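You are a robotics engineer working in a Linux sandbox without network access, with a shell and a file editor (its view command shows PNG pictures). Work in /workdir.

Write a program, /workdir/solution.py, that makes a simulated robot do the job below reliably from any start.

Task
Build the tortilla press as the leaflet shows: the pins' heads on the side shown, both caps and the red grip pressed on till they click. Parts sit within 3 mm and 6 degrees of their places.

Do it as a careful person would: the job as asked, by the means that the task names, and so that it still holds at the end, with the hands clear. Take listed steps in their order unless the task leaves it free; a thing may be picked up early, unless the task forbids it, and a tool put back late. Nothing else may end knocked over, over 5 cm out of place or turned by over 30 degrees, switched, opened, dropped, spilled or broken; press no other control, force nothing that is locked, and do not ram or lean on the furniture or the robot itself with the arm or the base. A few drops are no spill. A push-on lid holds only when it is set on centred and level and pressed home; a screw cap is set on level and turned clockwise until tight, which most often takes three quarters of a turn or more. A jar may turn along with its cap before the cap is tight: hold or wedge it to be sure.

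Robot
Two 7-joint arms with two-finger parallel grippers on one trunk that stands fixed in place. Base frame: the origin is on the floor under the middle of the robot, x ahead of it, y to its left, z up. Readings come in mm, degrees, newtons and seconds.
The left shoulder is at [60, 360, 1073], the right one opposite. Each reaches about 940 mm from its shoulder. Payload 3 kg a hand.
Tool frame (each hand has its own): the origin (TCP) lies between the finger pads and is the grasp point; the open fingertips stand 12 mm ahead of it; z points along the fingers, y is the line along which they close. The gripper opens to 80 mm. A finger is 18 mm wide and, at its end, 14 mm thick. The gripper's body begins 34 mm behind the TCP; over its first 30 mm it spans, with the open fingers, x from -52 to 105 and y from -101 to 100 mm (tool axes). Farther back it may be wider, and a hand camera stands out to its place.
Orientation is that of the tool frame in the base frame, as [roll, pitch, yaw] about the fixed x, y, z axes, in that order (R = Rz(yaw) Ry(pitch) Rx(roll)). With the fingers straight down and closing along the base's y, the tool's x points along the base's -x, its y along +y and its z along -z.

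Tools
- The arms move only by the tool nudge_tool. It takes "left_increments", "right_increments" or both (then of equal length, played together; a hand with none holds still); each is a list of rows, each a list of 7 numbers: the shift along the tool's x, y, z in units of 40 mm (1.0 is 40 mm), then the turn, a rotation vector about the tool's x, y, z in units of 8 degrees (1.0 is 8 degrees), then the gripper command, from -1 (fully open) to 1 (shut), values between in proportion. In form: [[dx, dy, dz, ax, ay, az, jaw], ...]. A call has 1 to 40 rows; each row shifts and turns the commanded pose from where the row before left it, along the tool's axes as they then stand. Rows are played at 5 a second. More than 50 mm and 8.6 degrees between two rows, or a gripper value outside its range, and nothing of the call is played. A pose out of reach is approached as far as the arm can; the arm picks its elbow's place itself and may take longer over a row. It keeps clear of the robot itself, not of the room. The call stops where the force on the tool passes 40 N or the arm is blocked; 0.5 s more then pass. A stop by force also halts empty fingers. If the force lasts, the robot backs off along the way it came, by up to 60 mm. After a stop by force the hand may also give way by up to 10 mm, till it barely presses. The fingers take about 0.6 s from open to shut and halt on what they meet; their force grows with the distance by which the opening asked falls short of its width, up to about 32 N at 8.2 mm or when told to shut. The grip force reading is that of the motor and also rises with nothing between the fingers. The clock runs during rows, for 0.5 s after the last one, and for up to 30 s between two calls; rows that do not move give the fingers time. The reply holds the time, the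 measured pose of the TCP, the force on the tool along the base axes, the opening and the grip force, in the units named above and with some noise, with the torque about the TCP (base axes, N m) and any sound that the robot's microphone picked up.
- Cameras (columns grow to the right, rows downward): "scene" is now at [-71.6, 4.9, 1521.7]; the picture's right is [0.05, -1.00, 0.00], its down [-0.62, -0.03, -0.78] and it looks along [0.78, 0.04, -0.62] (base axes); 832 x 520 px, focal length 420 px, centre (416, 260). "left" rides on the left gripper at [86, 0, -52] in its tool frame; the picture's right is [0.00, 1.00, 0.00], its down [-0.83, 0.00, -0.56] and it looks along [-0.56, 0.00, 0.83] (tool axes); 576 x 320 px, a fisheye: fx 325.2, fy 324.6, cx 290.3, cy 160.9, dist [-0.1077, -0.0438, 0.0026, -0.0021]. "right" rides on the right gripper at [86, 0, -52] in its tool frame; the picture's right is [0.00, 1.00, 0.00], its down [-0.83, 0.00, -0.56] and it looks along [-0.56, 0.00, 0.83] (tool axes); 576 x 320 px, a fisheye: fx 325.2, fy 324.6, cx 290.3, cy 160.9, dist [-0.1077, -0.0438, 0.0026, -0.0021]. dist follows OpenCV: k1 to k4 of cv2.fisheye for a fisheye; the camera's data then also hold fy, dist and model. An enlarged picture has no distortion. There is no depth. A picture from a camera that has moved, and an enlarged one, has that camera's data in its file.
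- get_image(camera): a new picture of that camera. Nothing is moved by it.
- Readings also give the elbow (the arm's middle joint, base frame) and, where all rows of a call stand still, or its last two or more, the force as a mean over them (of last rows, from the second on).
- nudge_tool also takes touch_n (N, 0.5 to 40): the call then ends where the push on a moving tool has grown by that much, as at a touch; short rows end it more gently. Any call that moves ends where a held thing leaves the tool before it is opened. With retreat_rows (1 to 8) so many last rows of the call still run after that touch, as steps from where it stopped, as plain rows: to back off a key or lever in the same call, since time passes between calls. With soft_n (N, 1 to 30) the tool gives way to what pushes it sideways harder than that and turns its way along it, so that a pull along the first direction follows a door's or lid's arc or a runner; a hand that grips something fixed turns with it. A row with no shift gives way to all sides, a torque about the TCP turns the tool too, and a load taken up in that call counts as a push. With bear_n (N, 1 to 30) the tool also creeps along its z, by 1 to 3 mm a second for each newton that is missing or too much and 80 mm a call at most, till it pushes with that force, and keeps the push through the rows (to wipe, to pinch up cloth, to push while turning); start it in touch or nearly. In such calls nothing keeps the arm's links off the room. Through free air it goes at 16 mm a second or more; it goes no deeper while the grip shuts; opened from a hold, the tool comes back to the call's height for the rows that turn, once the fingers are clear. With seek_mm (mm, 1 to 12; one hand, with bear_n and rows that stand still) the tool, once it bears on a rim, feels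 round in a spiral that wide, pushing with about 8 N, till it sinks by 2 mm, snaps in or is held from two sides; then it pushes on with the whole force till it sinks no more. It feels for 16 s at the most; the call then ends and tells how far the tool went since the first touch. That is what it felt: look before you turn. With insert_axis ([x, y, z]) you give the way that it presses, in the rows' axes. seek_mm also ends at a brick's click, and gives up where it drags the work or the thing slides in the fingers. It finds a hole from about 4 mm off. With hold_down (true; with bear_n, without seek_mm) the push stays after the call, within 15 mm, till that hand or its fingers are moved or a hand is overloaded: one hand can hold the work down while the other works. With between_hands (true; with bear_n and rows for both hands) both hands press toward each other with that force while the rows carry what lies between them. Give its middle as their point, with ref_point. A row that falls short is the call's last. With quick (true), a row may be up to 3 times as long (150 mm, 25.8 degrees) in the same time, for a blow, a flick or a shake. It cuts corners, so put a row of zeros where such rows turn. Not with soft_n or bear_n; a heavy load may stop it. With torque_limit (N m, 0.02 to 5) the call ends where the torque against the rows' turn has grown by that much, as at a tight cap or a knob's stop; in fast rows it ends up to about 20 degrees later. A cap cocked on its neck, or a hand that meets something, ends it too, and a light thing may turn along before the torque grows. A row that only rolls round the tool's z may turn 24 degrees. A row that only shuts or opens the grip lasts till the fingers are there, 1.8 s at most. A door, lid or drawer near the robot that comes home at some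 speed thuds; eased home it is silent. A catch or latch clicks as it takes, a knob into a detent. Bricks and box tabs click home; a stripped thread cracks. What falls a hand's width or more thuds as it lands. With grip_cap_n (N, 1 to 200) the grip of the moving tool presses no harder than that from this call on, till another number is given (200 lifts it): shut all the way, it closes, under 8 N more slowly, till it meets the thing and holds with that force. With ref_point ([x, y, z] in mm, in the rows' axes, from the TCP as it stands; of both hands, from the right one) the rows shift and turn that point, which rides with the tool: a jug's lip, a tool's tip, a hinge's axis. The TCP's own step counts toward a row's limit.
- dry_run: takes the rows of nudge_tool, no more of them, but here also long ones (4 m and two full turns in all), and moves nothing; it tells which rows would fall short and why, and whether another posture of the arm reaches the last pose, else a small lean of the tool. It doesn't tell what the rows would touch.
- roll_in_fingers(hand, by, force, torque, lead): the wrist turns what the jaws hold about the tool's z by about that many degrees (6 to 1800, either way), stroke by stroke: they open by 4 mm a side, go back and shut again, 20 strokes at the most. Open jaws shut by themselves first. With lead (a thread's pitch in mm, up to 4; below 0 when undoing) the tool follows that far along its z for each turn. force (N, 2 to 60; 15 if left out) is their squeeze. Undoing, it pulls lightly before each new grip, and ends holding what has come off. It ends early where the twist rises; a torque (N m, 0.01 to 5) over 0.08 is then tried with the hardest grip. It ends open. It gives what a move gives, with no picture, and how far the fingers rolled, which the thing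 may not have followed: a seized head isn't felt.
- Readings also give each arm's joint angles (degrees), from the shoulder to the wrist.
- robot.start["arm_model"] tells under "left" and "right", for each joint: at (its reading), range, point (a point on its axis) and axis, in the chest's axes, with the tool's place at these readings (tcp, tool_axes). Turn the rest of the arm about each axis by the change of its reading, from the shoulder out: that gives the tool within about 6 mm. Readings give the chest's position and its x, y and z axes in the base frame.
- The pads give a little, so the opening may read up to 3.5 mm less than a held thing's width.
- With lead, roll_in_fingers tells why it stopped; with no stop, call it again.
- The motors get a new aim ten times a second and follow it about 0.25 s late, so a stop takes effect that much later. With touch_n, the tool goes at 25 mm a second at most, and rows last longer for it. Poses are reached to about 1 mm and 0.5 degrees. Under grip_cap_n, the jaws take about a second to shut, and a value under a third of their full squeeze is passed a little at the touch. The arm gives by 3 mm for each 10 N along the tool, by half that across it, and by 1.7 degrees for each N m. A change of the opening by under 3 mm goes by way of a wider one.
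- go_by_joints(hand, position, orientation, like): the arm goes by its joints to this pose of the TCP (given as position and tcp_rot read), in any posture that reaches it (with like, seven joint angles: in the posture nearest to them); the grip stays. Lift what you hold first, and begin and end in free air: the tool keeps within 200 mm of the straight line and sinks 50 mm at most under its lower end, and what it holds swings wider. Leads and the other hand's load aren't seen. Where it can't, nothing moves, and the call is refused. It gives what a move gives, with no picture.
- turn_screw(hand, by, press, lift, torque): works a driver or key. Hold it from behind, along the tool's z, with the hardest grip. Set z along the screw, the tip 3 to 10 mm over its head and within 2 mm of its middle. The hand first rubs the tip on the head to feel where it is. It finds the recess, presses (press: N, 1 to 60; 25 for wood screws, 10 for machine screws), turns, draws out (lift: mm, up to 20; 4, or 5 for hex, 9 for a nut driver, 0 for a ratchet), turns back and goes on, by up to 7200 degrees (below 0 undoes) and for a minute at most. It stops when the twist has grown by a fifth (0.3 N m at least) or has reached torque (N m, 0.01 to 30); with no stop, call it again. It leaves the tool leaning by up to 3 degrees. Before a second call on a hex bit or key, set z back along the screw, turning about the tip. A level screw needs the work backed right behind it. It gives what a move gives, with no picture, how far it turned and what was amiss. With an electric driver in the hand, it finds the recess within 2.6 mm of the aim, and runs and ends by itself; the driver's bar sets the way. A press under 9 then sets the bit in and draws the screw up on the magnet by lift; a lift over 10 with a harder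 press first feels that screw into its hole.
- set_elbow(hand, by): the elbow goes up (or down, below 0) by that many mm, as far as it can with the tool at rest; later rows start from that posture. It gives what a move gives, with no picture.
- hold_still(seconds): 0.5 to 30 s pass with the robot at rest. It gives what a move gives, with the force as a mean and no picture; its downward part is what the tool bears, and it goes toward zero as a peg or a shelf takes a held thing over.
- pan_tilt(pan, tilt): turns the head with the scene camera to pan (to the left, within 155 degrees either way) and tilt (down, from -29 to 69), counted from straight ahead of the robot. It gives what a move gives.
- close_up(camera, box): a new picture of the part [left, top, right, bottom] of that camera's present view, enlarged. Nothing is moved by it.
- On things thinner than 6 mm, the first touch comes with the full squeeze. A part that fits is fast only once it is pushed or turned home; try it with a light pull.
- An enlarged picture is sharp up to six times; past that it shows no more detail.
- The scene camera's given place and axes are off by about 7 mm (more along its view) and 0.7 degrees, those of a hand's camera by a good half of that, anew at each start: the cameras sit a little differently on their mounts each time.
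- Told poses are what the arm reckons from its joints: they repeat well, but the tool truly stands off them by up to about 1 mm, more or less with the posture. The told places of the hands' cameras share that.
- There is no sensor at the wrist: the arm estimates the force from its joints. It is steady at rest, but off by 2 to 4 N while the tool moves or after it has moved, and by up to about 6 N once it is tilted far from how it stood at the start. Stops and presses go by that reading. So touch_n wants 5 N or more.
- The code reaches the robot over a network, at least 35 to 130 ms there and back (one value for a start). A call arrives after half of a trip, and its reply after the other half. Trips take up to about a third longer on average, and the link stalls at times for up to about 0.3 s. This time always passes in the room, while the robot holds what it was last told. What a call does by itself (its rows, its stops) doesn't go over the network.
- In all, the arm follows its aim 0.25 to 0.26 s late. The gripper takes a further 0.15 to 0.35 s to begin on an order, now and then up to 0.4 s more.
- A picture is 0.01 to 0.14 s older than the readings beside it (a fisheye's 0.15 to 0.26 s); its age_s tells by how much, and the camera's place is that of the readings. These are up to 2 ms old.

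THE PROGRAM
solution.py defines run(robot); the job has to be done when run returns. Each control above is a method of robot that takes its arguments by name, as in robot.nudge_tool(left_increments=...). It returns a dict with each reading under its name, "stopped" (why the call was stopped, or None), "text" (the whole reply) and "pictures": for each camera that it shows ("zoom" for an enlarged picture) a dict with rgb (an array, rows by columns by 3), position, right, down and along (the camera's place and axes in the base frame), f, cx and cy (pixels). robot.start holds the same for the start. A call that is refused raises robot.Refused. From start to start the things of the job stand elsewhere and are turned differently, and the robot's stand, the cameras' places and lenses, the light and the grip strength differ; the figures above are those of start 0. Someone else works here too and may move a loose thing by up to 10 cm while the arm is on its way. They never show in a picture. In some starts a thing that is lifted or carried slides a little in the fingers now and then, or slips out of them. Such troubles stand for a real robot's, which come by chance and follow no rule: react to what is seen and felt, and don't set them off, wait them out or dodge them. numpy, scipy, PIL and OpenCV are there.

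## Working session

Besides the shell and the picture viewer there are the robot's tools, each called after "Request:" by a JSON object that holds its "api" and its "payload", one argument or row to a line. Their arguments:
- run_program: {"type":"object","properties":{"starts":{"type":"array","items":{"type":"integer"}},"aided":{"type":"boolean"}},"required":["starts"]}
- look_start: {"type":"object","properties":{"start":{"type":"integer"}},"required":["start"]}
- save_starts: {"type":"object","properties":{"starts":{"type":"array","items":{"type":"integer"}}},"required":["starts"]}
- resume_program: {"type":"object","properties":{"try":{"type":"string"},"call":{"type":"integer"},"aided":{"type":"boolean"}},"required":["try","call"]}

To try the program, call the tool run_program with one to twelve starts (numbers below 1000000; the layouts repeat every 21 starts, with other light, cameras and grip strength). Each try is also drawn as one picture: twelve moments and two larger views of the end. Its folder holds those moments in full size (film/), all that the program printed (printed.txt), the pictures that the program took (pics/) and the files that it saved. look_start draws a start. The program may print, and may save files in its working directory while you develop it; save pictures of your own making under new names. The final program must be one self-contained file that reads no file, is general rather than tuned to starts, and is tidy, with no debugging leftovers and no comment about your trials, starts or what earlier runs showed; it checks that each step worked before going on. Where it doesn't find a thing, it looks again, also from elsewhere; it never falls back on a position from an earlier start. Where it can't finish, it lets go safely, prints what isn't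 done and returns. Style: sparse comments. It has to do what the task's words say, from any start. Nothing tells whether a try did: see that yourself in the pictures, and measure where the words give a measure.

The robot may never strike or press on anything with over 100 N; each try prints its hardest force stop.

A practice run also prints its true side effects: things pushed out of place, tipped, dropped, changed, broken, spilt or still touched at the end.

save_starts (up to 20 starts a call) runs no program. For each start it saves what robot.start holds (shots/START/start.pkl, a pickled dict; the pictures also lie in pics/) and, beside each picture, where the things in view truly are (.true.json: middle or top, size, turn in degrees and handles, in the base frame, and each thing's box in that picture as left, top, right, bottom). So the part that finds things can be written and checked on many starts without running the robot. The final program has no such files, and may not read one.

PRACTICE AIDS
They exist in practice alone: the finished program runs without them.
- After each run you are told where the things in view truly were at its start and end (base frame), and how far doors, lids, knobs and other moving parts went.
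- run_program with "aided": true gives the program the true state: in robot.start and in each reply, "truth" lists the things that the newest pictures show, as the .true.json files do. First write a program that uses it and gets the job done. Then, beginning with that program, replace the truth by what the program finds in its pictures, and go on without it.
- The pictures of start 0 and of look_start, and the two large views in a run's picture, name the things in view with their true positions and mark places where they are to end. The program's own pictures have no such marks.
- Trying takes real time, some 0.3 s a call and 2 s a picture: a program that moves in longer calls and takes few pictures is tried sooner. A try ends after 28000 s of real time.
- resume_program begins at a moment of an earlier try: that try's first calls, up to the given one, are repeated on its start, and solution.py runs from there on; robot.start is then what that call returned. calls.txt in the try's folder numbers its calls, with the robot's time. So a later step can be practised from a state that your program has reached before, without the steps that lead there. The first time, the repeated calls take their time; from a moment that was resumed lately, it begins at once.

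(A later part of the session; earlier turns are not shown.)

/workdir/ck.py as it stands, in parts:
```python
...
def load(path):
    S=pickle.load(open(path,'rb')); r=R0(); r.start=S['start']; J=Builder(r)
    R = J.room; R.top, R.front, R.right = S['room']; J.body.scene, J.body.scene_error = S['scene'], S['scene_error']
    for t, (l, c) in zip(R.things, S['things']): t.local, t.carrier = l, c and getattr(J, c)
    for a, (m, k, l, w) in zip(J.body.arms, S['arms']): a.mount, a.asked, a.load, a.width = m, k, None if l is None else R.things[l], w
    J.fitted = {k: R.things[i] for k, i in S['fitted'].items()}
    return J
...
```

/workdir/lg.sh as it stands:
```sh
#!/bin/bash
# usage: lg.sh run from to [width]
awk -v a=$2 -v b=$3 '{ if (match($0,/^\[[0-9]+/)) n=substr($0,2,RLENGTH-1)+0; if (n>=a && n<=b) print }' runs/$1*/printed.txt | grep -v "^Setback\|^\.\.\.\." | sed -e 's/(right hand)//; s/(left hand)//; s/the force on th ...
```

Request:
{"api": "run_program", "payload": {
  "starts": [45,55,58,60,61,63,64,65,66,67,68,69],
  "aided": true
}}

```text
start 45: the program ran to its end; ended at 1080 s after 603 calls; force stops 2, the hardest at 40 N; side effects: none; picture: runs/032_start45/film.png
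truly, at the start (base frame, mm): press base middle [797.0, 83.0, 970.0], turned 2.0 degrees; top plate middle [619.0, 351.0, 940.0], turned 76.0 degrees; pressure block middle [634.0, 540.0, 930.0], turned 178.0 degrees; press lever middle [726.0, -62.0, 926.0], turned 171.0 degrees; pivot pin middle [833.0, -253.0, 930.0], turned 114.0 degrees; pivot pin middle [884.0, -231.0, 930.0], turned 114.0 degrees; lever grip middle [751.0, -163.0, 929.0], turned 175.0 degrees; pin cap middle [609.0, -130.0, 924.0], turned 4.0 degrees; pin cap middle [623.0, -309.0, 924.0], turned -26.0 degrees; pin rest middle [864.0, -254.0, 923.0], turned -66.0 degrees
truly, at the end (base frame, mm): press base middle [646.0, 133.0, 970.0], turned -3.0 degrees; top plate middle [629.0, 134.0, 973.0], turned -4.0 degrees; pressure block middle [700.0, 129.0, 983.0], turned -4.0 degrees; press lever middle [637.0, 134.0, 1009.0], turned -8.0 degrees; pivot pin middle [538.0, 136.0, 977.0], turned -3.0 degrees; pivot pin middle [752.0, 124.0, 1008.0], turned -3.0 degrees; lever grip middle [495.0, 141.0, 1009.0], turned -93.0 degrees; pin cap middle [540.0, 182.0, 977.0], turned -3.0 degrees; pin cap middle [754.0, 171.0, 1008.0], turned -145.0 degrees
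truly, parts that move: wrap drawer slides from 0 (shut) to 357 (open) mm: 0 at the start, 0 to 0 on the way, 0 at the end; baking tool drawer slides from 0 (shut) to 357 (open) mm: 0 at the start, 0 to 0 on the way, 0 at the end
es from its place.
The grip is 1.0 mm and 1.3 degrees from its place.
[602 1075s] free_hands
The press is built.
.......................................................................................................................................................................................................
.......................................................................................................................................................................................................
.......................................................................................................................................................................................................
.......................................................................................................................................................................................................
.......................................................................................................................................................................................................
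.......................................................................................................................................................................................................
.......................................................................................................................................................................................................
.......................................................................................................................................................................................................
.......................................................................................................................................................................................................
.......................................................................................................................................................................................................

[603 1080s] END 8 ['57 the base met something', '78 the base met something', '231 the low pin does not go in', '309 the block is not where it was', '400 the pin has slipped out of the hand', '504 the grip has slipped out of the hand', '531 the grip has slipped out of the hand', '558 the grip has slipped out of the hand'] pp 0.9 lp 1.3 lc 0.8 bb 1.2 ll 1.8 hp 1.2 hc 0.7 gg 1.1 cpu 92

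start 55: the program ran to its end; ended at 1080 s after 528 calls; force stops 0; side effects: none; picture: runs/032_start55/film.png
truly, at the start (base frame, mm): press base middle [822.0, -21.0, 970.0], turned -6.0 degrees; top plate middle [765.0, 238.0, 940.0], turned -96.0 degrees; pressure block middle [740.0, 471.0, 930.0], turned -12.0 degrees; press lever middle [798.0, -172.0, 926.0], turned 177.0 degrees; pivot pin middle [783.0, -331.0, 930.0], turned 104.0 degrees; pivot pin middle [837.0, -318.0, 930.0], turned 104.0 degrees; lever grip middle [690.0, -240.0, 929.0], turned -166.0 degrees; pin cap middle [647.0, -298.0, 924.0], turned -22.0 degrees; pin cap middle [691.0, -409.0, 924.0], turned 10.0 degrees; pin rest middle [813.0, -338.0, 923.0], turned -76.0 degrees
truly, at the end (base frame, mm): press base middle [740.0, 3.0, 970.0], turned -6.0 degrees; top plate middle [722.0, 5.0, 973.0], turned -6.0 degrees; pressure block middle [794.0, -2.0, 983.0], turned 174.0 degrees; press lever middle [731.0, 5.0, 1009.0], turned -7.0 degrees; pivot pin middle [845.0, -11.0, 1008.0], turned 174.0 degrees; pivot pin middle [631.0, 11.0, 977.0], turned -6.0 degrees; lever grip middle [589.0, 19.0, 1009.0], turned -73.0 degrees; pin cap middle [850.0, 35.0, 1008.0], turned -6.0 degrees; pin cap middle [636.0, 58.0, 977.0], turned -6.0 degrees
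truly, parts that move: wrap drawer slides from 0 (shut) to 357 (open) mm: 0 at the start, 0 to 0 on the way, 0 at the end; baking tool drawer slides from 0 (shut) to 357 (open) mm: 0 at the start, 0 to 0 on the way, 0 at the end
 mm and 0.4 degrees from its place.
The grip is 0.9 mm and 1.8 degrees from its place.
[527 1074s] free_hands
The press is built.
.......................................................................................................................................................................................................
.......................................................................................................................................................................................................
.......................................................................................................................................................................................................
.......................................................................................................................................................................................................
.......................................................................................................................................................................................................
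.......................................................................................................................................................................................................
.......................................................................................................................................................................................................
.......................................................................................................................................................................................................
.......................................................................................................................................................................................................
.......................................................................................................................................................................................................

[528 1080s] END 8 ['209 the pin has slipped out of the hand', '247 the pin has slipped out of the hand', '269 the pin has slipped out of the hand', '332 the cap has slipped out of the hand', '375 the cap has slipped out of the hand', '441 the cap is held badly', '450 the cap could not be put down level'] pp 0.2 lp 1.0 lc 0.5 bb 1.1 ll 1.9 hp 1.0 hc 0.7 gg 0.9 cpu 80

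start 58: the program ran to its end; ended at 628 s after 372 calls; force stops 0; side effects: none; picture: runs/032_start58/film.png
truly, at the start (base frame, mm): press base middle [841.0, -30.0, 970.0], turned 2.0 degrees; top plate middle [615.0, 301.0, 940.0], turned -50.0 degrees; pressure block middle [554.0, 102.0, 930.0], turned -108.0 degrees; press lever middle [769.0, -169.0, 926.0], turned 178.0 degrees; pivot pin middle [790.0, -332.0, 930.0], turned 92.0 degrees; pivot pin middle [846.0, -331.0, 930.0], turned 92.0 degrees; lever grip middle [708.0, -234.0, 929.0], turned -167.0 degrees; pin cap middle [585.0, -290.0, 924.0], turned -28.0 degrees; pin cap middle [635.0, -344.0, 924.0], turned 16.0 degrees; tortilla press leaflet middle [870.0, 326.0, 1048.0], turned -92.0 degrees
truly, at the end (base frame, mm): press base middle [646.0, -30.0, 970.0], turned 0.0 degrees; top plate middle [628.0, -30.0, 973.0], turned -1.0 degrees; pressure block middle [700.0, -30.0, 983.0], turned -2.0 degrees; press lever middle [636.0, -30.0, 1009.0], turned -4.0 degrees; pivot pin middle [751.0, -34.0, 1008.0], turned 0.0 degrees; pivot pin middle [537.0, -33.0, 977.0], turned 0.0 degrees; lever grip middle [494.0, -30.0, 1009.0], turned -8.0 degrees; pin cap middle [752.0, 12.0, 1008.0], turned 0.0 degrees; pin cap middle [537.0, 13.0, 977.0], turned 0.0 degrees
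truly, parts that move: wrap drawer slides from 0 (shut) to 357 (open) mm: 0 at the start, 0 to 0 on the way, 0 at the end; baking tool drawer slides from 0 (shut) to 357 (open) mm: 0 at the start, 0 to 0 on the way, 0 at the end

The low pin is 0.9 mm and 1.3 degrees from its place.
The low cap is 0.4 mm and 0.9 degrees from its place.
The block is 1.3 mm and 1.1 degrees from its place.
The lever is 1.3 mm and 0.5 degrees from its place.
The high pin is 1.0 mm and 0.3 degrees from its place.
The high cap is 1.0 mm and 0.4 degrees from its place.
The grip is 0.8 mm and 1.0 degrees from its place.
[371 623s] free_hands
The press is built.
.......................................................................................................................................................................................................
.......................................................................................................................................................................................................
.......................................................................................................................................................................................................
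.......................................................................................................................................................................................................
.......................................................................................................................................................................................................
.......................................................................................................................................................................................................
.......................................................................................................................................................................................................
.......................................................................................................................................................................................................
.......................................................................................................................................................................................................
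.......................................................................................................................................................................................................

[372 628s] END 8 [] pp 0.2 lp 1.0 lc 1.7 bb 0.6 ll 0.8 hp 0.2 hc 0.7 gg 1.5 cpu 45

start 60: the program ran to its end; ended at 806 s after 440 calls; force stops 0; side effects: none; picture: runs/032_start60/film.png
truly, at the start (base frame, mm): press base middle [808.0, -21.0, 970.0], turned -6.0 degrees; top plate middle [650.0, 270.0, 940.0], turned 169.0 degrees; pressure block middle [704.0, 480.0, 930.0], turned -26.0 degrees; press lever middle [728.0, -166.0, 926.0], turned 177.0 degrees; pivot pin middle [719.0, -369.0, 930.0], turned 127.0 degrees; pivot pin middle [763.0, -335.0, 930.0], turned 127.0 degrees; lever grip middle [595.0, -254.0, 929.0], turned -178.0 degrees; pin cap middle [611.0, -298.0, 924.0], turned -18.0 degrees; pin cap middle [629.0, -417.0, 924.0], turned -10.0 degrees; pin rest middle [749.0, -363.0, 923.0], turned -53.0 degrees
truly, at the end (base frame, mm): press base middle [641.0, 3.0, 970.0], turned -8.0 degrees; top plate middle [623.0, 6.0, 973.0], turned -9.0 degrees; pressure block middle [693.0, -5.0, 983.0], turned 171.0 degrees; press lever middle [631.0, 5.0, 1009.0], turned -11.0 degrees; pivot pin middle [745.0, -15.0, 1008.0], turned -8.0 degrees; pivot pin middle [532.0, 16.0, 977.0], turned -9.0 degrees; lever grip middle [490.0, 24.0, 1009.0], turned 73.0 degrees; pin cap middle [752.0, 31.0, 1008.0], turned -8.0 degrees; pin cap middle [539.0, 62.0, 977.0], turned -9.0 degrees
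truly, parts that move: wrap drawer slides from 0 (shut) to 357 (open) mm: 0 at the start, 0 to 0 on the way, 0 at the end; baking tool drawer slides from 0 (shut) to 357 (open) mm: 0 at the start, 0 to 0 on the way, 0 at the end
7 mm and 2.1 degrees from its place.
The low cap is 1.7 mm and 1.0 degrees from its place.
The block is 3.0 mm and 0.3 degrees from its place.
The lever is 1.0 mm and 0.8 degrees from its place.
The high pin is 2.3 mm and 1.1 degrees from its place.
The grip is 1.1 mm and 1.9 degrees from its place.
[439 800s] free_hands
The press is built.
.......................................................................................................................................................................................................
.......................................................................................................................................................................................................
.......................................................................................................................................................................................................
.......................................................................................................................................................................................................
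.......................................................................................................................................................................................................
.......................................................................................................................................................................................................
.......................................................................................................................................................................................................
.......................................................................................................................................................................................................
.......................................................................................................................................................................................................
.......................................................................................................................................................................................................

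[440 806s] END 8 ['160 the cap is not where it was', '349 the high cap is not in its place'] pp 0.5 lp 0.6 lc 0.3 bb 1.3 ll 0.8 hp 0.3 hc 0.7 gg 0.8 cpu 51

start 61: the program ran to its end; ended at 758 s after 396 calls; force stops 0; side effects: none; picture: runs/032_start61/film.png
truly, at the start (base frame, mm): press base middle [768.0, 24.0, 970.0], turned 3.0 degrees; top plate middle [643.0, 291.0, 940.0], turned -89.0 degrees; pressure block middle [641.0, 529.0, 930.0], turned -176.0 degrees; press lever middle [714.0, -117.0, 926.0], turned 175.0 degrees; pivot pin middle [830.0, -299.0, 930.0], turned 98.0 degrees; pivot pin middle [885.0, -291.0, 930.0], turned 98.0 degrees; lever grip middle [707.0, -221.0, 929.0], turned 155.0 degrees; pin cap middle [542.0, -250.0, 924.0], turned 34.0 degrees; pin cap middle [619.0, -282.0, 924.0], turned -12.0 degrees; pin rest middle [860.0, -308.0, 923.0], turned -82.0 degrees; tortilla press leaflet middle [857.0, 382.0, 1048.0], turned -88.0 degrees; wrap drawer middle [685.0, -124.0, 756.0], slid to 0.0 (shut 0.0, open 357.0)
truly, at the end (base frame, mm): press base middle [649.0, 71.0, 970.0], turned -2.0 degrees; top plate middle [633.0, 72.0, 973.0], turned -2.0 degrees; pressure block middle [705.0, 69.0, 983.0], turned 178.0 degrees; press lever middle [640.0, 71.0, 1009.0], turned -6.0 degrees; pivot pin middle [541.0, 71.0, 977.0], turned -2.0 degrees; pivot pin middle [755.0, 66.0, 1008.0], turned -2.0 degrees; lever grip middle [498.0, 74.0, 1009.0], turned -28.0 degrees; pin cap middle [542.0, 117.0, 977.0], turned -2.0 degrees; pin cap middle [756.0, 112.0, 1008.0], turned -2.0 degrees
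truly, parts that move: wrap drawer slides from 0 (shut) to 357 (open) mm: 0 at the start, 0 to 0 on the way, 0 at the end; baking tool drawer slides from 0 (shut) to 357 (open) mm: 0 at the start, 0 to 0 on the way, 0 at the end
degrees from its place.
The block is 1.7 mm and 1.3 degrees from its place.
The lever is 0.7 mm and 0.5 degrees from its place.
The high pin is 3.0 mm and 0.8 degrees from its place.
The high cap is 0.7 mm and 0.8 degrees from its place.
The grip is 1.2 mm and 0.6 degrees from its place.
[395 752s] free_hands
The press is built.
.......................................................................................................................................................................................................
.......................................................................................................................................................................................................
.......................................................................................................................................................................................................
.......................................................................................................................................................................................................
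.......................................................................................................................................................................................................
.......................................................................................................................................................................................................
.......................................................................................................................................................................................................
.......................................................................................................................................................................................................
.......................................................................................................................................................................................................
.......................................................................................................................................................................................................

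[396 758s] END 8 ['283 the cap has slipped out of the hand', '345 the grip has slipped out of the hand'] pp 2.0 lp 1.3 lc 1.1 bb 2.3 ll 1.8 hp 1.2 hc 0.7 gg 1.6 cpu 58

start 63: the program ran to its end; ended at 674 s after 321 calls; force stops 0; side effects: none; picture: runs/032_start63/film.png
truly, at the start (base frame, mm): press base middle [703.0, -32.0, 970.0], turned 178.0 degrees; top plate middle [627.0, 227.0, 940.0], turned -2.0 degrees; pressure block middle [666.0, 412.0, 930.0], turned 157.0 degrees; press lever middle [718.0, -171.0, 926.0], turned -174.0 degrees; pivot pin middle [788.0, -319.0, 930.0], turned 62.0 degrees; pivot pin middle [838.0, -345.0, 930.0], turned 62.0 degrees; lever grip middle [742.0, -232.0, 929.0], turned -178.0 degrees; pin cap middle [580.0, -319.0, 924.0], turned -16.0 degrees; pin cap middle [551.0, -361.0, 924.0], turned 18.0 degrees; pin rest middle [807.0, -344.0, 923.0], turned -118.0 degrees; tortilla press leaflet middle [882.0, 303.0, 1048.0], turned -90.0 degrees
truly, at the end (base frame, mm): press base middle [640.0, 21.0, 970.0], turned 0.0 degrees; top plate middle [622.0, 21.0, 973.0], turned -1.0 degrees; pressure block middle [693.0, 20.0, 983.0], turned -1.0 degrees; press lever middle [630.0, 22.0, 1009.0], turned 1.0 degrees; pivot pin middle [745.0, 18.0, 1008.0], turned 0.0 degrees; pivot pin middle [531.0, 18.0, 977.0], turned 0.0 degrees; lever grip middle [488.0, 22.0, 1009.0], turned -77.0 degrees; pin cap middle [745.0, 65.0, 1008.0], turned 0.0 degrees; pin cap middle [531.0, 64.0, 977.0], turned 0.0 degrees
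truly, parts that move: wrap drawer slides from 0 (shut) to 357 (open) mm: 0 at the start, 0 to 0 on the way, 0 at the end; baking tool drawer slides from 0 (shut) to 357 (open) mm: 0 at the start, 0 to 0 on the way, 0 at the end

The low pin is 1.0 mm and 0.4 degrees from its place.
The low cap is 1.8 mm and 0.8 degrees from its place.
The block is 0.8 mm and 2.0 degrees from its place.
The lever is 1.2 mm and 0.3 degrees from its place.
The high pin is 1.2 mm and 0.5 degrees from its place.
The high cap is 2.9 mm and 0.2 degrees from its place.
The grip is 0.8 mm and 1.3 degrees from its place.
[320 668s] free_hands
The press is built.
.......................................................................................................................................................................................................
.......................................................................................................................................................................................................
.......................................................................................................................................................................................................
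.......................................................................................................................................................................................................
.......................................................................................................................................................................................................
.......................................................................................................................................................................................................
.......................................................................................................................................................................................................
.......................................................................................................................................................................................................
.......................................................................................................................................................................................................
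.......................................................................................................................................................................................................

[321 674s] END 8 [] pp 0.1 lp 0.4 lc 0.9 bb 1.2 ll 1.3 hp 0.4 hc 0.8 gg 0.6 cpu 36

start 64: the program ran to its end; ended at 720 s after 354 calls; force stops 1, the hardest at 40 N; side effects: none; picture: runs/032_start64/film.png
truly, at the start (base frame, mm): press base middle [746.0, -76.0, 970.0], turned 4.0 degrees; top plate middle [650.0, 199.0, 940.0], turned 79.0 degrees; pressure block middle [659.0, 390.0, 930.0], turned -19.0 degrees; press lever middle [735.0, -205.0, 926.0], turned -179.0 degrees; pivot pin middle [820.0, -381.0, 930.0], turned 93.0 degrees; pivot pin middle [876.0, -379.0, 930.0], turned 93.0 degrees; lever grip middle [593.0, -301.0, 929.0], turned 179.0 degrees; pin cap middle [725.0, -276.0, 924.0], turned 31.0 degrees; pin cap middle [655.0, -422.0, 924.0], turned 27.0 degrees; pin rest middle [849.0, -394.0, 923.0], turned -87.0 degrees; tortilla press leaflet middle [870.0, 279.0, 1048.0], turned -91.0 degrees
truly, at the end (base frame, mm): press base middle [646.0, -34.0, 970.0], turned -5.0 degrees; top plate middle [629.0, -33.0, 973.0], turned -5.0 degrees; pressure block middle [700.0, -38.0, 983.0], turned -5.0 degrees; press lever middle [636.0, -33.0, 1009.0], turned -2.0 degrees; pivot pin middle [536.0, -29.0, 977.0], turned -4.0 degrees; pivot pin middle [751.0, -46.0, 1008.0], turned -5.0 degrees; lever grip middle [495.0, -22.0, 1009.0], turned 63.0 degrees; pin cap middle [755.0, 0.0, 1008.0], turned -5.0 degrees; pin cap middle [540.0, 17.0, 977.0], turned -5.0 degrees
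truly, parts that move: wrap drawer slides from 0 (shut) to 357 (open) mm: 0 at the start, 0 to 0 on the way, 0 at the end; baking tool drawer slides from 0 (shut) to 357 (open) mm: 0 at the start, 0 to 0 on the way, 0 at the end
is 1.0 mm and 0.3 degrees from its place.
The lever is 1.3 mm and 0.2 degrees from its place.
The high pin is 2.4 mm and 1.7 degrees from its place.
The high cap is 1.1 mm and 1.0 degrees from its place.
The grip is 1.1 mm and 1.1 degrees from its place.
[353 715s] free_hands
The press is built.
.......................................................................................................................................................................................................
.......................................................................................................................................................................................................
.......................................................................................................................................................................................................
.......................................................................................................................................................................................................
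.......................................................................................................................................................................................................
.......................................................................................................................................................................................................
.......................................................................................................................................................................................................
.......................................................................................................................................................................................................
.......................................................................................................................................................................................................
.......................................................................................................................................................................................................

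[354 720s] END 8 ['75 the cap is not where it was', '97 the cap has slipped out of the hand', '169 the block has slipped out of the hand'] pp 1.0 lp 1.2 lc 1.4 bb 0.5 ll 0.8 hp 0.6 hc 1.2 gg 0.9 cpu 49

start 65: the program ran to its end; ended at 647 s after 324 calls; force stops 0; side effects: none; picture: runs/032_start65/film.png
truly, at the start (base frame, mm): press base middle [725.0, 70.0, 970.0], turned 173.0 degrees; top plate middle [674.0, 335.0, 940.0], turned -94.0 degrees; pressure block middle [544.0, 447.0, 930.0], turned -178.0 degrees; press lever middle [727.0, -71.0, 926.0], turned 180.0 degrees; pivot pin middle [838.0, -155.0, 930.0], turned 83.0 degrees; pivot pin middle [893.0, -162.0, 930.0], turned 83.0 degrees; lever grip middle [710.0, -132.0, 929.0], turned -164.0 degrees; pin cap middle [684.0, -242.0, 924.0], turned -15.0 degrees; pin cap middle [535.0, -163.0, 924.0], turned -6.0 degrees; pin rest middle [864.0, -172.0, 923.0], turned -97.0 degrees; wrap drawer middle [685.0, -74.0, 756.0], slid to 0.0 (shut 0.0, open 357.0)
truly, at the end (base frame, mm): press base middle [646.0, 115.0, 970.0], turned 0.0 degrees; top plate middle [628.0, 115.0, 973.0], turned 0.0 degrees; pressure block middle [700.0, 115.0, 983.0], turned 180.0 degrees; press lever middle [636.0, 116.0, 1009.0], turned 3.0 degrees; pivot pin middle [537.0, 112.0, 977.0], turned 1.0 degrees; pivot pin middle [752.0, 113.0, 1008.0], turned 0.0 degrees; lever grip middle [494.0, 116.0, 1009.0], turned 80.0 degrees; pin cap middle [751.0, 159.0, 1008.0], turned 0.0 degrees; pin cap middle [537.0, 158.0, 977.0], turned 0.0 degrees
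truly, parts that move: wrap drawer slides from 0 (shut) to 357 (open) mm: 0 at the start, 0 to 0 on the way, 0 at the end; baking tool drawer slides from 0 (shut) to 357 (open) mm: 0 at the start, 0 to 0 on the way, 0 at the end

The low pin is 0.8 mm and 1.3 degrees from its place.
The low cap is 2.5 mm and 0.9 degrees from its place.
The block is 0.5 mm and 1.2 degrees from its place.
The lever is 1.5 mm and 0.1 degrees from its place.
The high pin is 1.2 mm and 0.3 degrees from its place.
The high cap is 2.6 mm and 1.4 degrees from its place.
The grip is 1.4 mm and 1.2 degrees from its place.
[323 642s] free_hands
The press is built.
.......................................................................................................................................................................................................
.......................................................................................................................................................................................................
.......................................................................................................................................................................................................
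.......................................................................................................................................................................................................
.......................................................................................................................................................................................................
.......................................................................................................................................................................................................
.......................................................................................................................................................................................................
.......................................................................................................................................................................................................
.......................................................................................................................................................................................................
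.......................................................................................................................................................................................................

[324 646s] END 8 [] pp 0.1 lp 0.2 lc 0.6 bb 0.2 ll 1.3 hp 1.3 hc 0.4 gg 1.1 cpu 61

start 66: the program ran to its end; ended at 677 s after 340 calls; force stops 0; side effects: none; picture: runs/032_start66/film.png
truly, at the start (base frame, mm): press base middle [797.0, 83.0, 970.0], turned 2.0 degrees; top plate middle [619.0, 351.0, 940.0], turned 76.0 degrees; pressure block middle [634.0, 540.0, 930.0], turned 178.0 degrees; press lever middle [726.0, -62.0, 926.0], turned 171.0 degrees; pivot pin middle [833.0, -253.0, 930.0], turned 114.0 degrees; pivot pin middle [884.0, -231.0, 930.0], turned 114.0 degrees; lever grip middle [751.0, -163.0, 929.0], turned 175.0 degrees; pin cap middle [609.0, -130.0, 924.0], turned 4.0 degrees; pin cap middle [623.0, -309.0, 924.0], turned -26.0 degrees; pin rest middle [864.0, -254.0, 923.0], turned -66.0 degrees; tortilla press leaflet middle [846.0, 453.0, 1048.0], turned -90.0 degrees
truly, at the end (base frame, mm): press base middle [657.0, 127.0, 970.0], turned -1.0 degrees; top plate middle [641.0, 127.0, 973.0], turned -2.0 degrees; pressure block middle [713.0, 125.0, 983.0], turned -2.0 degrees; press lever middle [648.0, 127.0, 1009.0], turned -2.0 degrees; pivot pin middle [549.0, 126.0, 977.0], turned -1.0 degrees; pivot pin middle [763.0, 121.0, 1008.0], turned -1.0 degrees; lever grip middle [506.0, 130.0, 1009.0], turned 56.0 degrees; pin cap middle [550.0, 173.0, 977.0], turned -1.0 degrees; pin cap middle [764.0, 167.0, 1008.0], turned -2.0 degrees
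truly, parts that move: wrap drawer slides from 0 (shut) to 357 (open) mm: 0 at the start, 0 to 0 on the way, 0 at the end; baking tool drawer slides from 0 (shut) to 357 (open) mm: 0 at the start, 0 to 0 on the way, 0 at the end
rees from its place.
The low cap is 0.4 mm and 1.1 degrees from its place.
The block is 1.9 mm and 1.0 degrees from its place.
The lever is 0.8 mm and 0.5 degrees from its place.
The high pin is 1.0 mm and 0.3 degrees from its place.
The high cap is 0.7 mm and 0.8 degrees from its place.
The grip is 0.8 mm and 1.1 degrees from its place.
[339 672s] free_hands
The press is built.
.......................................................................................................................................................................................................
.......................................................................................................................................................................................................
.......................................................................................................................................................................................................
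.......................................................................................................................................................................................................
.......................................................................................................................................................................................................
.......................................................................................................................................................................................................
.......................................................................................................................................................................................................
.......................................................................................................................................................................................................
.......................................................................................................................................................................................................
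.......................................................................................................................................................................................................

[340 677s] END 8 ['17 the plate is not where it was'] pp 1.9 lp 1.3 lc 1.2 bb 2.4 ll 1.8 hp 1.1 hc 1.5 gg 1.3 cpu 54

start 67: the program ran to its end; ended at 1022 s after 583 calls; force stops 0; side effects: none; picture: runs/032_start67/film.png
truly, at the start (base frame, mm): press base middle [829.0, 72.0, 970.0], turned -3.0 degrees; top plate middle [694.0, 303.0, 940.0], turned -82.0 degrees; pressure block middle [630.0, 529.0, 930.0], turned -74.0 degrees; press lever middle [770.0, -76.0, 926.0], turned 177.0 degrees; pivot pin middle [760.0, -205.0, 930.0], turned 101.0 degrees; pivot pin middle [816.0, -194.0, 930.0], turned 101.0 degrees; lever grip middle [649.0, -138.0, 929.0], turned -174.0 degrees; pin cap middle [628.0, -231.0, 924.0], turned 0.0 degrees; pin cap middle [627.0, -294.0, 924.0], turned -34.0 degrees; pin rest middle [791.0, -213.0, 923.0], turned -79.0 degrees; tortilla press leaflet middle [909.0, 425.0, 1048.0], turned -91.0 degrees
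truly, at the end (base frame, mm): press base middle [706.0, 109.0, 970.0], turned -3.0 degrees; top plate middle [689.0, 108.0, 973.0], turned -4.0 degrees; pressure block middle [760.0, 103.0, 983.0], turned 176.0 degrees; press lever middle [696.0, 110.0, 1009.0], turned 0.0 degrees; pivot pin middle [811.0, 100.0, 1008.0], turned -3.0 degrees; pivot pin middle [597.0, 111.0, 977.0], turned -3.0 degrees; lever grip middle [554.0, 116.0, 1009.0], turned -93.0 degrees; pin cap middle [600.0, 157.0, 977.0], turned 177.0 degrees; pin cap middle [814.0, 146.0, 1008.0], turned -3.0 degrees
truly, parts that move: wrap drawer slides from 0 (shut) to 357 (open) mm: 0 at the start, 0 to 0 on the way, 0 at the end; baking tool drawer slides from 0 (shut) to 357 (open) mm: 0 at the start, 0 to 0 on the way, 0 at the end
 and 1.8 degrees from its place.
The high cap is 0.6 mm and 0.8 degrees from its place.
The grip is 0.9 mm and 1.0 degrees from its place.
[582 1016s] free_hands
The press is built.
.......................................................................................................................................................................................................
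.......................................................................................................................................................................................................
.......................................................................................................................................................................................................
.......................................................................................................................................................................................................
.......................................................................................................................................................................................................
.......................................................................................................................................................................................................
.......................................................................................................................................................................................................
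.......................................................................................................................................................................................................
.......................................................................................................................................................................................................
.......................................................................................................................................................................................................

[583 1022s] END 8 ['56 the pin is not where it was', '108 the cap has slipped out of the hand', '181 the block has slipped out of the hand', '400 the high cap is not in its place', '437 the cap is held badly', '521 the grip has slipped out of the hand'] pp 2.1 lp 0.6 lc 1.4 bb 3.2 ll 0.9 hp 0.5 hc 1.3 gg 0.9 cpu 78

start 68: the program ran to its end; ended at 526 s after 264 calls; force stops 0; side effects: none; picture: runs/032_start68/film.png
truly, at the start (base frame, mm): press base middle [752.0, 78.0, 970.0], turned 1.0 degrees; top plate middle [645.0, 377.0, 940.0], turned -92.0 degrees; pressure block middle [645.0, 601.0, 930.0], turned -135.0 degrees; press lever middle [754.0, -52.0, 926.0], turned 179.0 degrees; pivot pin middle [812.0, -146.0, 930.0], turned 50.0 degrees; pivot pin middle [855.0, -182.0, 930.0], turned 50.0 degrees; lever grip middle [584.0, -158.0, 929.0], turned 171.0 degrees; pin cap middle [540.0, -86.0, 924.0], turned -16.0 degrees; pin cap middle [609.0, -308.0, 924.0], turned -29.0 degrees; tortilla press leaflet middle [861.0, 392.0, 1048.0], turned -89.0 degrees; pin rest middle [824.0, -174.0, 923.0], turned -130.0 degrees
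truly, at the end (base frame, mm): press base middle [658.0, 90.0, 970.0], turned 0.0 degrees; top plate middle [642.0, 90.0, 973.0], turned 0.0 degrees; pressure block middle [713.0, 90.0, 983.0], turned -1.0 degrees; press lever middle [648.0, 90.0, 1009.0], turned -2.0 degrees; pivot pin middle [764.0, 88.0, 1008.0], turned 0.0 degrees; pivot pin middle [549.0, 87.0, 977.0], turned 0.0 degrees; lever grip middle [506.0, 90.0, 1009.0], turned 65.0 degrees; pin cap middle [549.0, 133.0, 977.0], turned 0.0 degrees; pin cap middle [763.0, 134.0, 1008.0], turned 0.0 degrees
truly, parts that move: wrap drawer slides from 0 (shut) to 357 (open) mm: 0 at the start, 0 to 0 on the way, 0 at the end; baking tool drawer slides from 0 (shut) to 357 (open) mm: 0 at the start, 0 to 0 on the way, 0 at the end

The low pin is 1.0 mm and 1.1 degrees from its place.
The low cap is 0.7 mm and 0.9 degrees from its place.
The block is 1.2 mm and 0.5 degrees from its place.
The lever is 0.1 mm and 0.1 degrees from its place.
The high pin is 1.3 mm and 0.6 degrees from its place.
The high cap is 0.9 mm and 1.0 degrees from its place.
The grip is 0.8 mm and 0.9 degrees from its place.
[263 521s] free_hands
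The press is built.
.......................................................................................................................................................................................................
.......................................................................................................................................................................................................
.......................................................................................................................................................................................................
.......................................................................................................................................................................................................
.......................................................................................................................................................................................................
.......................................................................................................................................................................................................
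.......................................................................................................................................................................................................
.......................................................................................................................................................................................................
.......................................................................................................................................................................................................
.......................................................................................................................................................................................................

[264 526s] END 8 [] pp 1.9 lp 0.3 lc 0.5 bb 1.2 ll 0.8 hp 1.2 hc 0.3 gg 0.4 cpu 29

start 69: the program ran to its end; ended at 880 s after 441 calls; force stops 0; side effects: none; picture: runs/032_start69/film.png
truly, at the start (base frame, mm): press base middle [750.0, -76.0, 970.0], turned 172.0 degrees; top plate middle [652.0, 139.0, 940.0], turned -176.0 degrees; pressure block middle [588.0, 373.0, 930.0], turned -147.0 degrees; press lever middle [709.0, -210.0, 926.0], turned -180.0 degrees; pivot pin middle [778.0, -322.0, 930.0], turned 123.0 degrees; pivot pin middle [825.0, -292.0, 930.0], turned 123.0 degrees; lever grip middle [626.0, -275.0, 929.0], turned -171.0 degrees; pin cap middle [637.0, -330.0, 924.0], turned 17.0 degrees; pin cap middle [639.0, -389.0, 924.0], turned -29.0 degrees; tortilla press leaflet middle [879.0, 260.0, 1048.0], turned -90.0 degrees; pin rest middle [809.0, -318.0, 923.0], turned -57.0 degrees
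truly, at the end (base frame, mm): press base middle [640.0, 4.0, 970.0], turned 3.0 degrees; top plate middle [622.0, 3.0, 973.0], turned 2.0 degrees; pressure block middle [693.0, 6.0, 983.0], turned 2.0 degrees; press lever middle [629.0, 4.0, 1009.0], turned 3.0 degrees; pivot pin middle [745.0, 2.0, 1008.0], turned 3.0 degrees; pivot pin middle [530.0, -5.0, 977.0], turned 3.0 degrees; lever grip middle [626.0, -274.0, 929.0], turned -171.0 degrees; pin cap middle [590.0, -146.0, 924.0], turned 96.0 degrees; pin cap middle [528.0, 42.0, 977.0], turned 3.0 degrees; pin rest middle [809.0, -318.0, 923.0], turned -57.0 degrees; wrap drawer middle [685.0, -224.0, 756.0], slid to 0.0 (shut 0.0, open 357.0)
truly, parts that move: wrap drawer slides from 0 (shut) to 357 (open) mm: 0 at the start, 0 to 0 on the way, 0 at the end; baking tool drawer slides from 0 (shut) to 357 (open) mm: 0 at the start, 0 to 0 on the way, 0 at the end
..............................................
.......................................................................................................................................................................................................
.......................................................................................................................................................................................................
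.......................................................................................................................................................................................................
.......................................................................................................................................................................................................
.......................................................................................................................................................................................................
.......................................................................................................................................................................................................
.......................................................................................................................................................................................................
.......................................................................................................................................................................................................
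.......................................................................................................................................................................................................

[441 878s] END 6 ['101 the plate is held badly', '380 the cap has slipped out of the hand', '431 the cap has slipped out of the hand', '433 the left hand did not get to its place (None', '434 go_by_joints was refused: it found no way th', '435 go_by_joints was refused: it found no way th', '436 go_by_joints was refused: it found no way th', '437 go_by_joints was refused: it found no way th', '438 go_by_joints was refused: it found no way th', '439 go_by_joints was refused: it found no way th', '440 go_by_joints was refused: it found no way th', '441 go_by_joints was refused: it found no way th'] pp 0.3 lp 1.8 lc 1.6 bb 0.8 ll 0.5 hp 3.2 cpu 59
```

```bash
cd /workdir; ./lg.sh 032_start69 415 436 230 | grep -v "fit \|match\|measure\|error\|leaflet" | head -40; python3 - <<'EOF'
import pickle,numpy as np
np.set_printoptions(precision=0, suppress=True, linewidth=200)
m=pickle.load(open('/workdir/runs/032_start69/moves.pkl','rb'))
print(np.array(m[0]['left']['range']).T)
for n,b,k,a,s in m[1][-5:]:
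    print(n,[ (x[:5],len(v)) for x,v in k.items() if 'incr' in x], b[0][0],b[0][1][:3,3],'->',a[0][0],a[0][1][:3,3],(s or '')[:40])
EOF
```

```text
[416 837s] nudge 17 t6 r [ 592.8 -152.7 929.2] F[-0.1 1.3 1.3] w21.1 stopped in row 17 : TOUCH
[416 837s] let_go right
[418 841s] pick left cap
[420 848s] go_by_joints
[421 855s] inspect left cap 14
[422 855s] -> [ 596.7 -150.7 925.8] 44.7 err [0.7 0.3 1.8] yaw -0 tilt 90
[423 858s] inspect left cap 5
[424 858s] -> [ 596. -151.1 926.2] 44.6 err [-0. -0.1 2.2] yaw -0 tilt 90
[427 863s] nudge 11 t8 l [ 592.8 -153.9 929.6] F[-1.6 -1.1 0.9] w38.2 
[430 868s] holds cap w 21.1 [-3.6 0. 4.2] joints [ 46.9 41.6 -0.5 75.1 -12.9 64. 96.7]
[431 872s] nudge 40 l [ 591.4 -153.7 1066. ] F[-1.8 -1.6 0.2] w0.0 stopped in row 11 : the held thing left the tool; the comma
[431 872s] DRIFT left [ 71.1 43.3 -39.2 64.8 14.2 78.2 82.1] planned [ 19. 28.6 0. 90.5 11. 49.6 -76. ] gap 402
[431 872s] free_hands
[431 872s] SETBACK the cap has slipped out of the hand
[431 872s] let_go left
[433 878s] nudge 9 l [ 587. -157.7 1094.9] F[-0.6 -0.7 -0.6] w12.1 left hand out of reach, approached as far as the arm can: row 5 (row 5: the arm would meet the other arm; short by 9.0 mm and 0.0 degrees)
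[433 878s] SETBACK the left hand did not get to its place (None)
[434 878s] SETBACK go_by_joints was refused: it found no way there; nothing moved
[434 878s] free_hands
[435 878s] SETBACK go_by_joints was refused: it found no way there; nothing moved
[435 878s] free_hands
[436 878s] SETBACK go_by_joints was refused: it found no way there; nothing moved
[436 878s] free_hands
[[-164.  -99. -164.    6. -164.  -33. -209.]
 [ 164.   99.  164.  174.  164.  179.  119.]]
429 [('left_', 3)] [ 47.  43.  -0.  76. -13.  62.  97.] [ 593. -154.  930.] -> [ 47.  43.  -0.  76. -13.  62.  97.] [ 593. -154.  930.] 
430 [('left_', 7)] [ 47.  43.  -0.  76. -13.  62.  97.] [ 593. -154.  930.] -> [ 47.  42.  -0.  75. -13.  64.  97.] [ 592. -153.  951.] 
431 [('left_', 40)] [ 47.  42.  -0.  75. -13.  64.  97.] [ 592. -153.  951.] -> [ 71.  43. -39.  65.  14.  78.  82.] [ 591. -154. 1066.] stopped in row 11 (left hand): the held 
432 [('left_', 3)] [ 71.  43. -39.  65.  14.  78.  82.] [ 591. -154. 1066.] -> [ 71.  43. -39.  65.  14.  78.  82.] [ 592. -154. 1066.] 
433 [('left_', 9)] [ 71.  43. -39.  65.  14.  78.  82.] [ 592. -154. 1066.] -> [ 14.  57.  71.  57. -64.  98. 110.] [ 587. -158. 1095.] 
```

```bash
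cd /workdir; for s in 67 61 66; do echo == $s; grep "STEP\|error plate\|error block\|straighten\|slide_base\|SETBACK the [hc]" runs/032_start$s/printed.txt | sed 's/yaw [-0-9]* tilt [-0-9]*//g; s/\([0-9]\.[0-9]\)[0-9]*/\1/g; s/  */ /g' | cut -c1-130 | awk '!/STEP/{if(p)print p; p=""; print; next}{p=$0}' | tail -22; done
```

```text
== 67
[192 361s] STEP block cpu 29
[251 435s] straighten left block
[255 442s] error block True [ 1.4 -2.1 0. ] 1.0 err [0.2 0.5 0.7] | base err [0.1 0.4 2.1] 
[307 544s] STEP high cap cpu 37
[400 692s] SETBACK the high cap is not in its place
[409 702s] error plate True [ 1.7 -1.6 -0. ] 0.6 err [1. 0.4 0.3] | base err [0.1 0.2 1.9] 
[409 702s] error block True [ 1.4 -1.9 0. ] 0.5 err [1.2 1.5 0.5] | base err [0.1 0.2 1.9] 
[409 702s] STEP high cap cpu 47
[437 752s] SETBACK the cap is held badly
[459 796s] error plate True [ 1.7 -2. -0. ] 0.6 err [ 1.1 0.4 -0.1] | base err [0.3 0.6 1.5] 
[459 796s] error block True [ 1.4 -2.1 0. ] 0.3 err [1.4 1.6 0.2] | base err [0.3 0.6 1.5] 
[503 871s] STEP grip cpu 58
[507 879s] error plate True [ 1.7 -1.9 -0. ] 0.6 err [1. 0.7 0.2] | base err [0.2 0.7 1.8] 
[507 879s] error block True [ 1.4 -2.1 0. ] 0.5 err [1.3 1.8 0.4] | base err [0.2 0.7 1.8] 
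[532 918s] error plate True [ 1.7 -1.6 -0. ] 0.8 err [0. 0.5 0.1] | base err [-0.8 0.2 1.7] 
[532 918s] error block True [ 1.4 -2. 0. ] 0.6 err [0.3 1.4 0.4] | base err [-0.8 0.2 1.7] 
[532 918s] STEP grip cpu 63
[536 921s] error plate True [ 1.7 -1.7 -0. ] 0.7 err [0.7 0.4 0.1] | base err [-0.1 0.3 1.7] 
[536 921s] error block True [ 1.4 -2.1 0. ] 0.6 err [1. 1.5 0.4] | base err [-0.1 0.3 1.7] 
[572 1001s] straighten right grip
[582 1016s] error plate True [ 1.7 -1.7 -0. ] 0.8 err [1. 0.5 0.2] | base err [0.2 0.4 1.8] 
[582 1016s] error block True [ 1.4 -2.1 0. ] 0.7 err [1.3 1.4 0.4] | base err [0.2 0.4 1.8] 
== 61
[12 12s] STEP plate cpu 11
[63 119s] error plate True [ 0.6 -0. -0. ] 0.0 err [-0. 0.2 -0. ] | base err [ 1.1 -0. 1.6] 
[63 119s] STEP low pin cpu 16
[63 119s] slide_base 0 74.1
[155 312s] STEP block cpu 26
[181 354s] straighten left block
[184 358s] error block True [ 1.6 -0.7 0. ] 0.3 err [ 0. -0.1 0.5] | base err [-0.6 -0. 2.3] 
[257 502s] STEP high cap cpu 39
[283 557s] SETBACK the cap has slipped out of the hand
[294 571s] error plate True [ 1. 0.6 -0. ] 0.5 err [ 0.9 -0.1 0.2] | base err [ 1.7 -0.1 1.9] 
[294 571s] error block True [ 1.6 -0.5 0. ] 1.4 err [ 1.1 -0.1 0.8] | base err [ 1.7 -0.1 1.9] 
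[328 642s] STEP grip cpu 48
[332 650s] error plate True [ 1. -0. -0.] 0.4 err [1. 0.1 0. ] | base err [1.8 0.6 1.7] 
[332 650s] error block True [ 1.6 -1.1 0. ] 1.5 err [1.3 0.1 0.6] | base err [1.8 0.6 1.7] 
[356 688s] error plate True [ 1. 0.3 -0. ] 0.4 err [ 1.1 -0.2 0. ] | base err [1.9 0.1 1.7] 
[356 688s] error block True [ 1.6 -0.6 0. ] 1.4 err [ 1.4 -0. 0.7] | base err [1.9 0.1 1.7] 
[356 688s] STEP grip cpu 52
[360 690s] error plate True [ 1. -0.1 0. ] 0.4 err [ 0.8 -0.4 0.1] | base err [1.6 0.2 1.8] 
[360 690s] error block True [ 1.6 -0.9 0. ] 1.4 err [ 1.1 -0.2 0.8] | base err [1.6 0.2 1.8] 
[387 739s] straighten right grip
[395 752s] error plate True [1. 0.3 0. ] 0.3 err [ 0.5 -0.5 0.3] | base err [ 1.3 -0.2 1.9] 
[395 752s] error block True [ 1.6 -0.5 0. ] 1.3 err [ 0.8 -0.1 0.8] | base err [ 1.3 -0.2 1.9] 
== 66
[28 41s] STEP plate cpu 15
[79 139s] error plate True [ 1.5 0.7 -0. ] 0.2 err [-0.2 -0.1 0.1] | base err [ 0.1 -0.2 1.7] 
[79 139s] STEP low pin cpu 20
[79 139s] slide_base 0 129.9
[158 306s] STEP block cpu 27
[176 340s] straighten left block
[179 345s] error block True [ 1.8 -0.6 0. ] 0.4 err [-0.6 -0.6 0.9] | base err [-0.3 -0.7 2.3] 
[303 609s] STEP grip cpu 49
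[307 616s] error plate True [ 1.7 -0. -0. ] 0.4 err [0.4 0.5 0.4] | base err [0.5 0.1 2. ] 
[307 616s] error block True [ 1.8 -0.7 0. ] 0.9 err [0.3 0.2 0.4] | base err [0.5 0.1 2. ] 
[331 660s] straighten right grip
[339 672s] error plate True [ 1.7 0.2 -0. ] 0.3 err [0.4 0.1 0.6] | base err [ 0.5 -0.4 2.1] 
[339 672s] error block True [ 1.8 -0.4 0. ] 1.0 err [ 0.2 -0.1 0.6] | base err [ 0.5 -0.4 2.1] 
```

```bash
cd /workdir; ./lg.sh 032_start67 236 256 170 | grep -v "best_fit"; ./lg.sh 032_start67 385 400 170 | grep -v "best_fit" | tail -14; ./lg.sh 032_start60 340 349 170 | tail -12
```

```text
[241 424s] nudge 16 t8 l [760.7 107. 997.3] F[0.2 0.3 1.7] w55.8 stopped in row 10 : TOUCHc
[243 426s] sight left block
[244 426s] fit refit base [244] 0.83 moved [-0.2 0.1 -0.1] [-0. -0. -0.1]
[244 426s] fit refit plate [244] 0.85 moved [ 0.4 -0.1 0.2] [-0. -0. 0.]
[245 426s] fit sight base [245] 0.74 moved [ 0.6 -0.7 -0.1] [ 0. 0. -0.1]
[246 426s] in base [ 1. -2.2 28.5] r[ -0.4 -0.1 179.7] err [-0.5 0.2 0.8] yaw -0 tilt 0 | base err [-0.3 0.3 1.8] yaw -0 tilt 0
[251 435s] nudge 17 t8 l [760.3 106.4 986.2] F[0.3 4.1 5.5] w55.8 
[251 435s] straighten left block
[252 437s] nudge 8 t7 l [760.5 107.2 986.1] F[ 2.1 -2. 4.4] w55.8 
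[252 437s] let_go left base 70
[255 442s] fit refit base [255] 0.85 moved [0.5 0.2 0.3] [ 0.1 -0.1 0.2]
[255 442s] measure block block
[255 442s] fit refit block [255] 0.85 moved [0.2 0.1 0.3] [ 0.1 0.1 -0.2]
[255 442s] error block True [ 1.4 -2.1 0. ] 1.0182958068317267 err [0.2 0.5 0.7] yaw 0 tilt 0 | base err [0.1 0.4 2.1] yaw 0 tilt 0
[255 442s] STEP lever cpu 33
[255 442s] pick right lever
[395 685s] fit refit base [395] 0.26 moved [-0.2 -1.4 0.9] [ 0. -0.1 -0.1]
[395 685s] measure cap high cap
[395 685s] fit refit cap [395] 0.84 moved [ 0.3 -0.7 0.2] [-0.1 -0. -1. ]
[395 685s] error high cap False [ 0.6 -5.9 2.2] 0.2698717566860428 err [-0.3 1.8 1.4] yaw 1 tilt 90 | base err [-0.5 4.5 0.1] yaw 1 tilt 0
[395 685s] locate base
[396 692s] inspect left base 25 0.7
[397 692s] match base 0.77 [ 1.2 -3.9 1.1] [ 0. -0. -1.]
[399 692s] -> [706.4 109.5 915.2] -2.9 err [0.2 0.5 1.4] yaw 0 tilt 0
[400 692s] fit refit base [400] 0.91 moved [ 0.8 0.4 -0.5] [ 0. -0. -0.1]
[400 692s] measure cap high cap
[400 692s] fit refit cap [400] 0.53 moved [-3.4 -1.5 -0.4] [ 0.2 -5.8 -0.1]
[400 692s] error high cap False [-0.3 -6. 2.6] 0.3754809360585375 err [ 0.9 -4.1 3.1] yaw 0 tilt 90 | base err [1. 0.9 0.9] yaw -0 tilt 0
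[400 692s] SETBACK the high cap is not in its place
[400 692s] free_hands
[344 640s] fit refit cap [344] 0.90 moved [ 0.3 -1.6 0.5] [ 0.7 3.7 -0.8]
[344 640s] error high cap False [ 0.4 -6.7 1.7] 0.08486780709611341 err [0.2 1.4 0.6] yaw 1 tilt 90 | base err [-0.3 5.3 -0.3] yaw 1 tilt 0
[344 640s] locate base
[345 648s] inspect left base 25 0.7
[346 648s] match base 0.75 [ 1.1 -4.2 1.5] [ 0.1 -0.1 -1.3]
[348 648s] -> [641.6 4. 915.7] -8.1 err [0.3 1. 1.9] yaw -0 tilt 0
[349 648s] fit refit base [349] 0.85 moved [ 0.7 0.4 -0.5] [-0. -0. -0.2]
[349 648s] measure cap high cap
[349 648s] fit refit cap [349] 0.40 moved [1.6 0. 0.1] [ 0.7 -13.8 0.1]
[349 648s] error high cap False [-0.3 -6.7 2.2] 0.16704346505283543 err [ 1.1 -5.5 3.3] yaw -0 tilt 90 | base err [1. 1.3 1.3] yaw -0 tilt 0
[349 648s] SETBACK the high cap is not in its place
[349 648s] free_hands
```

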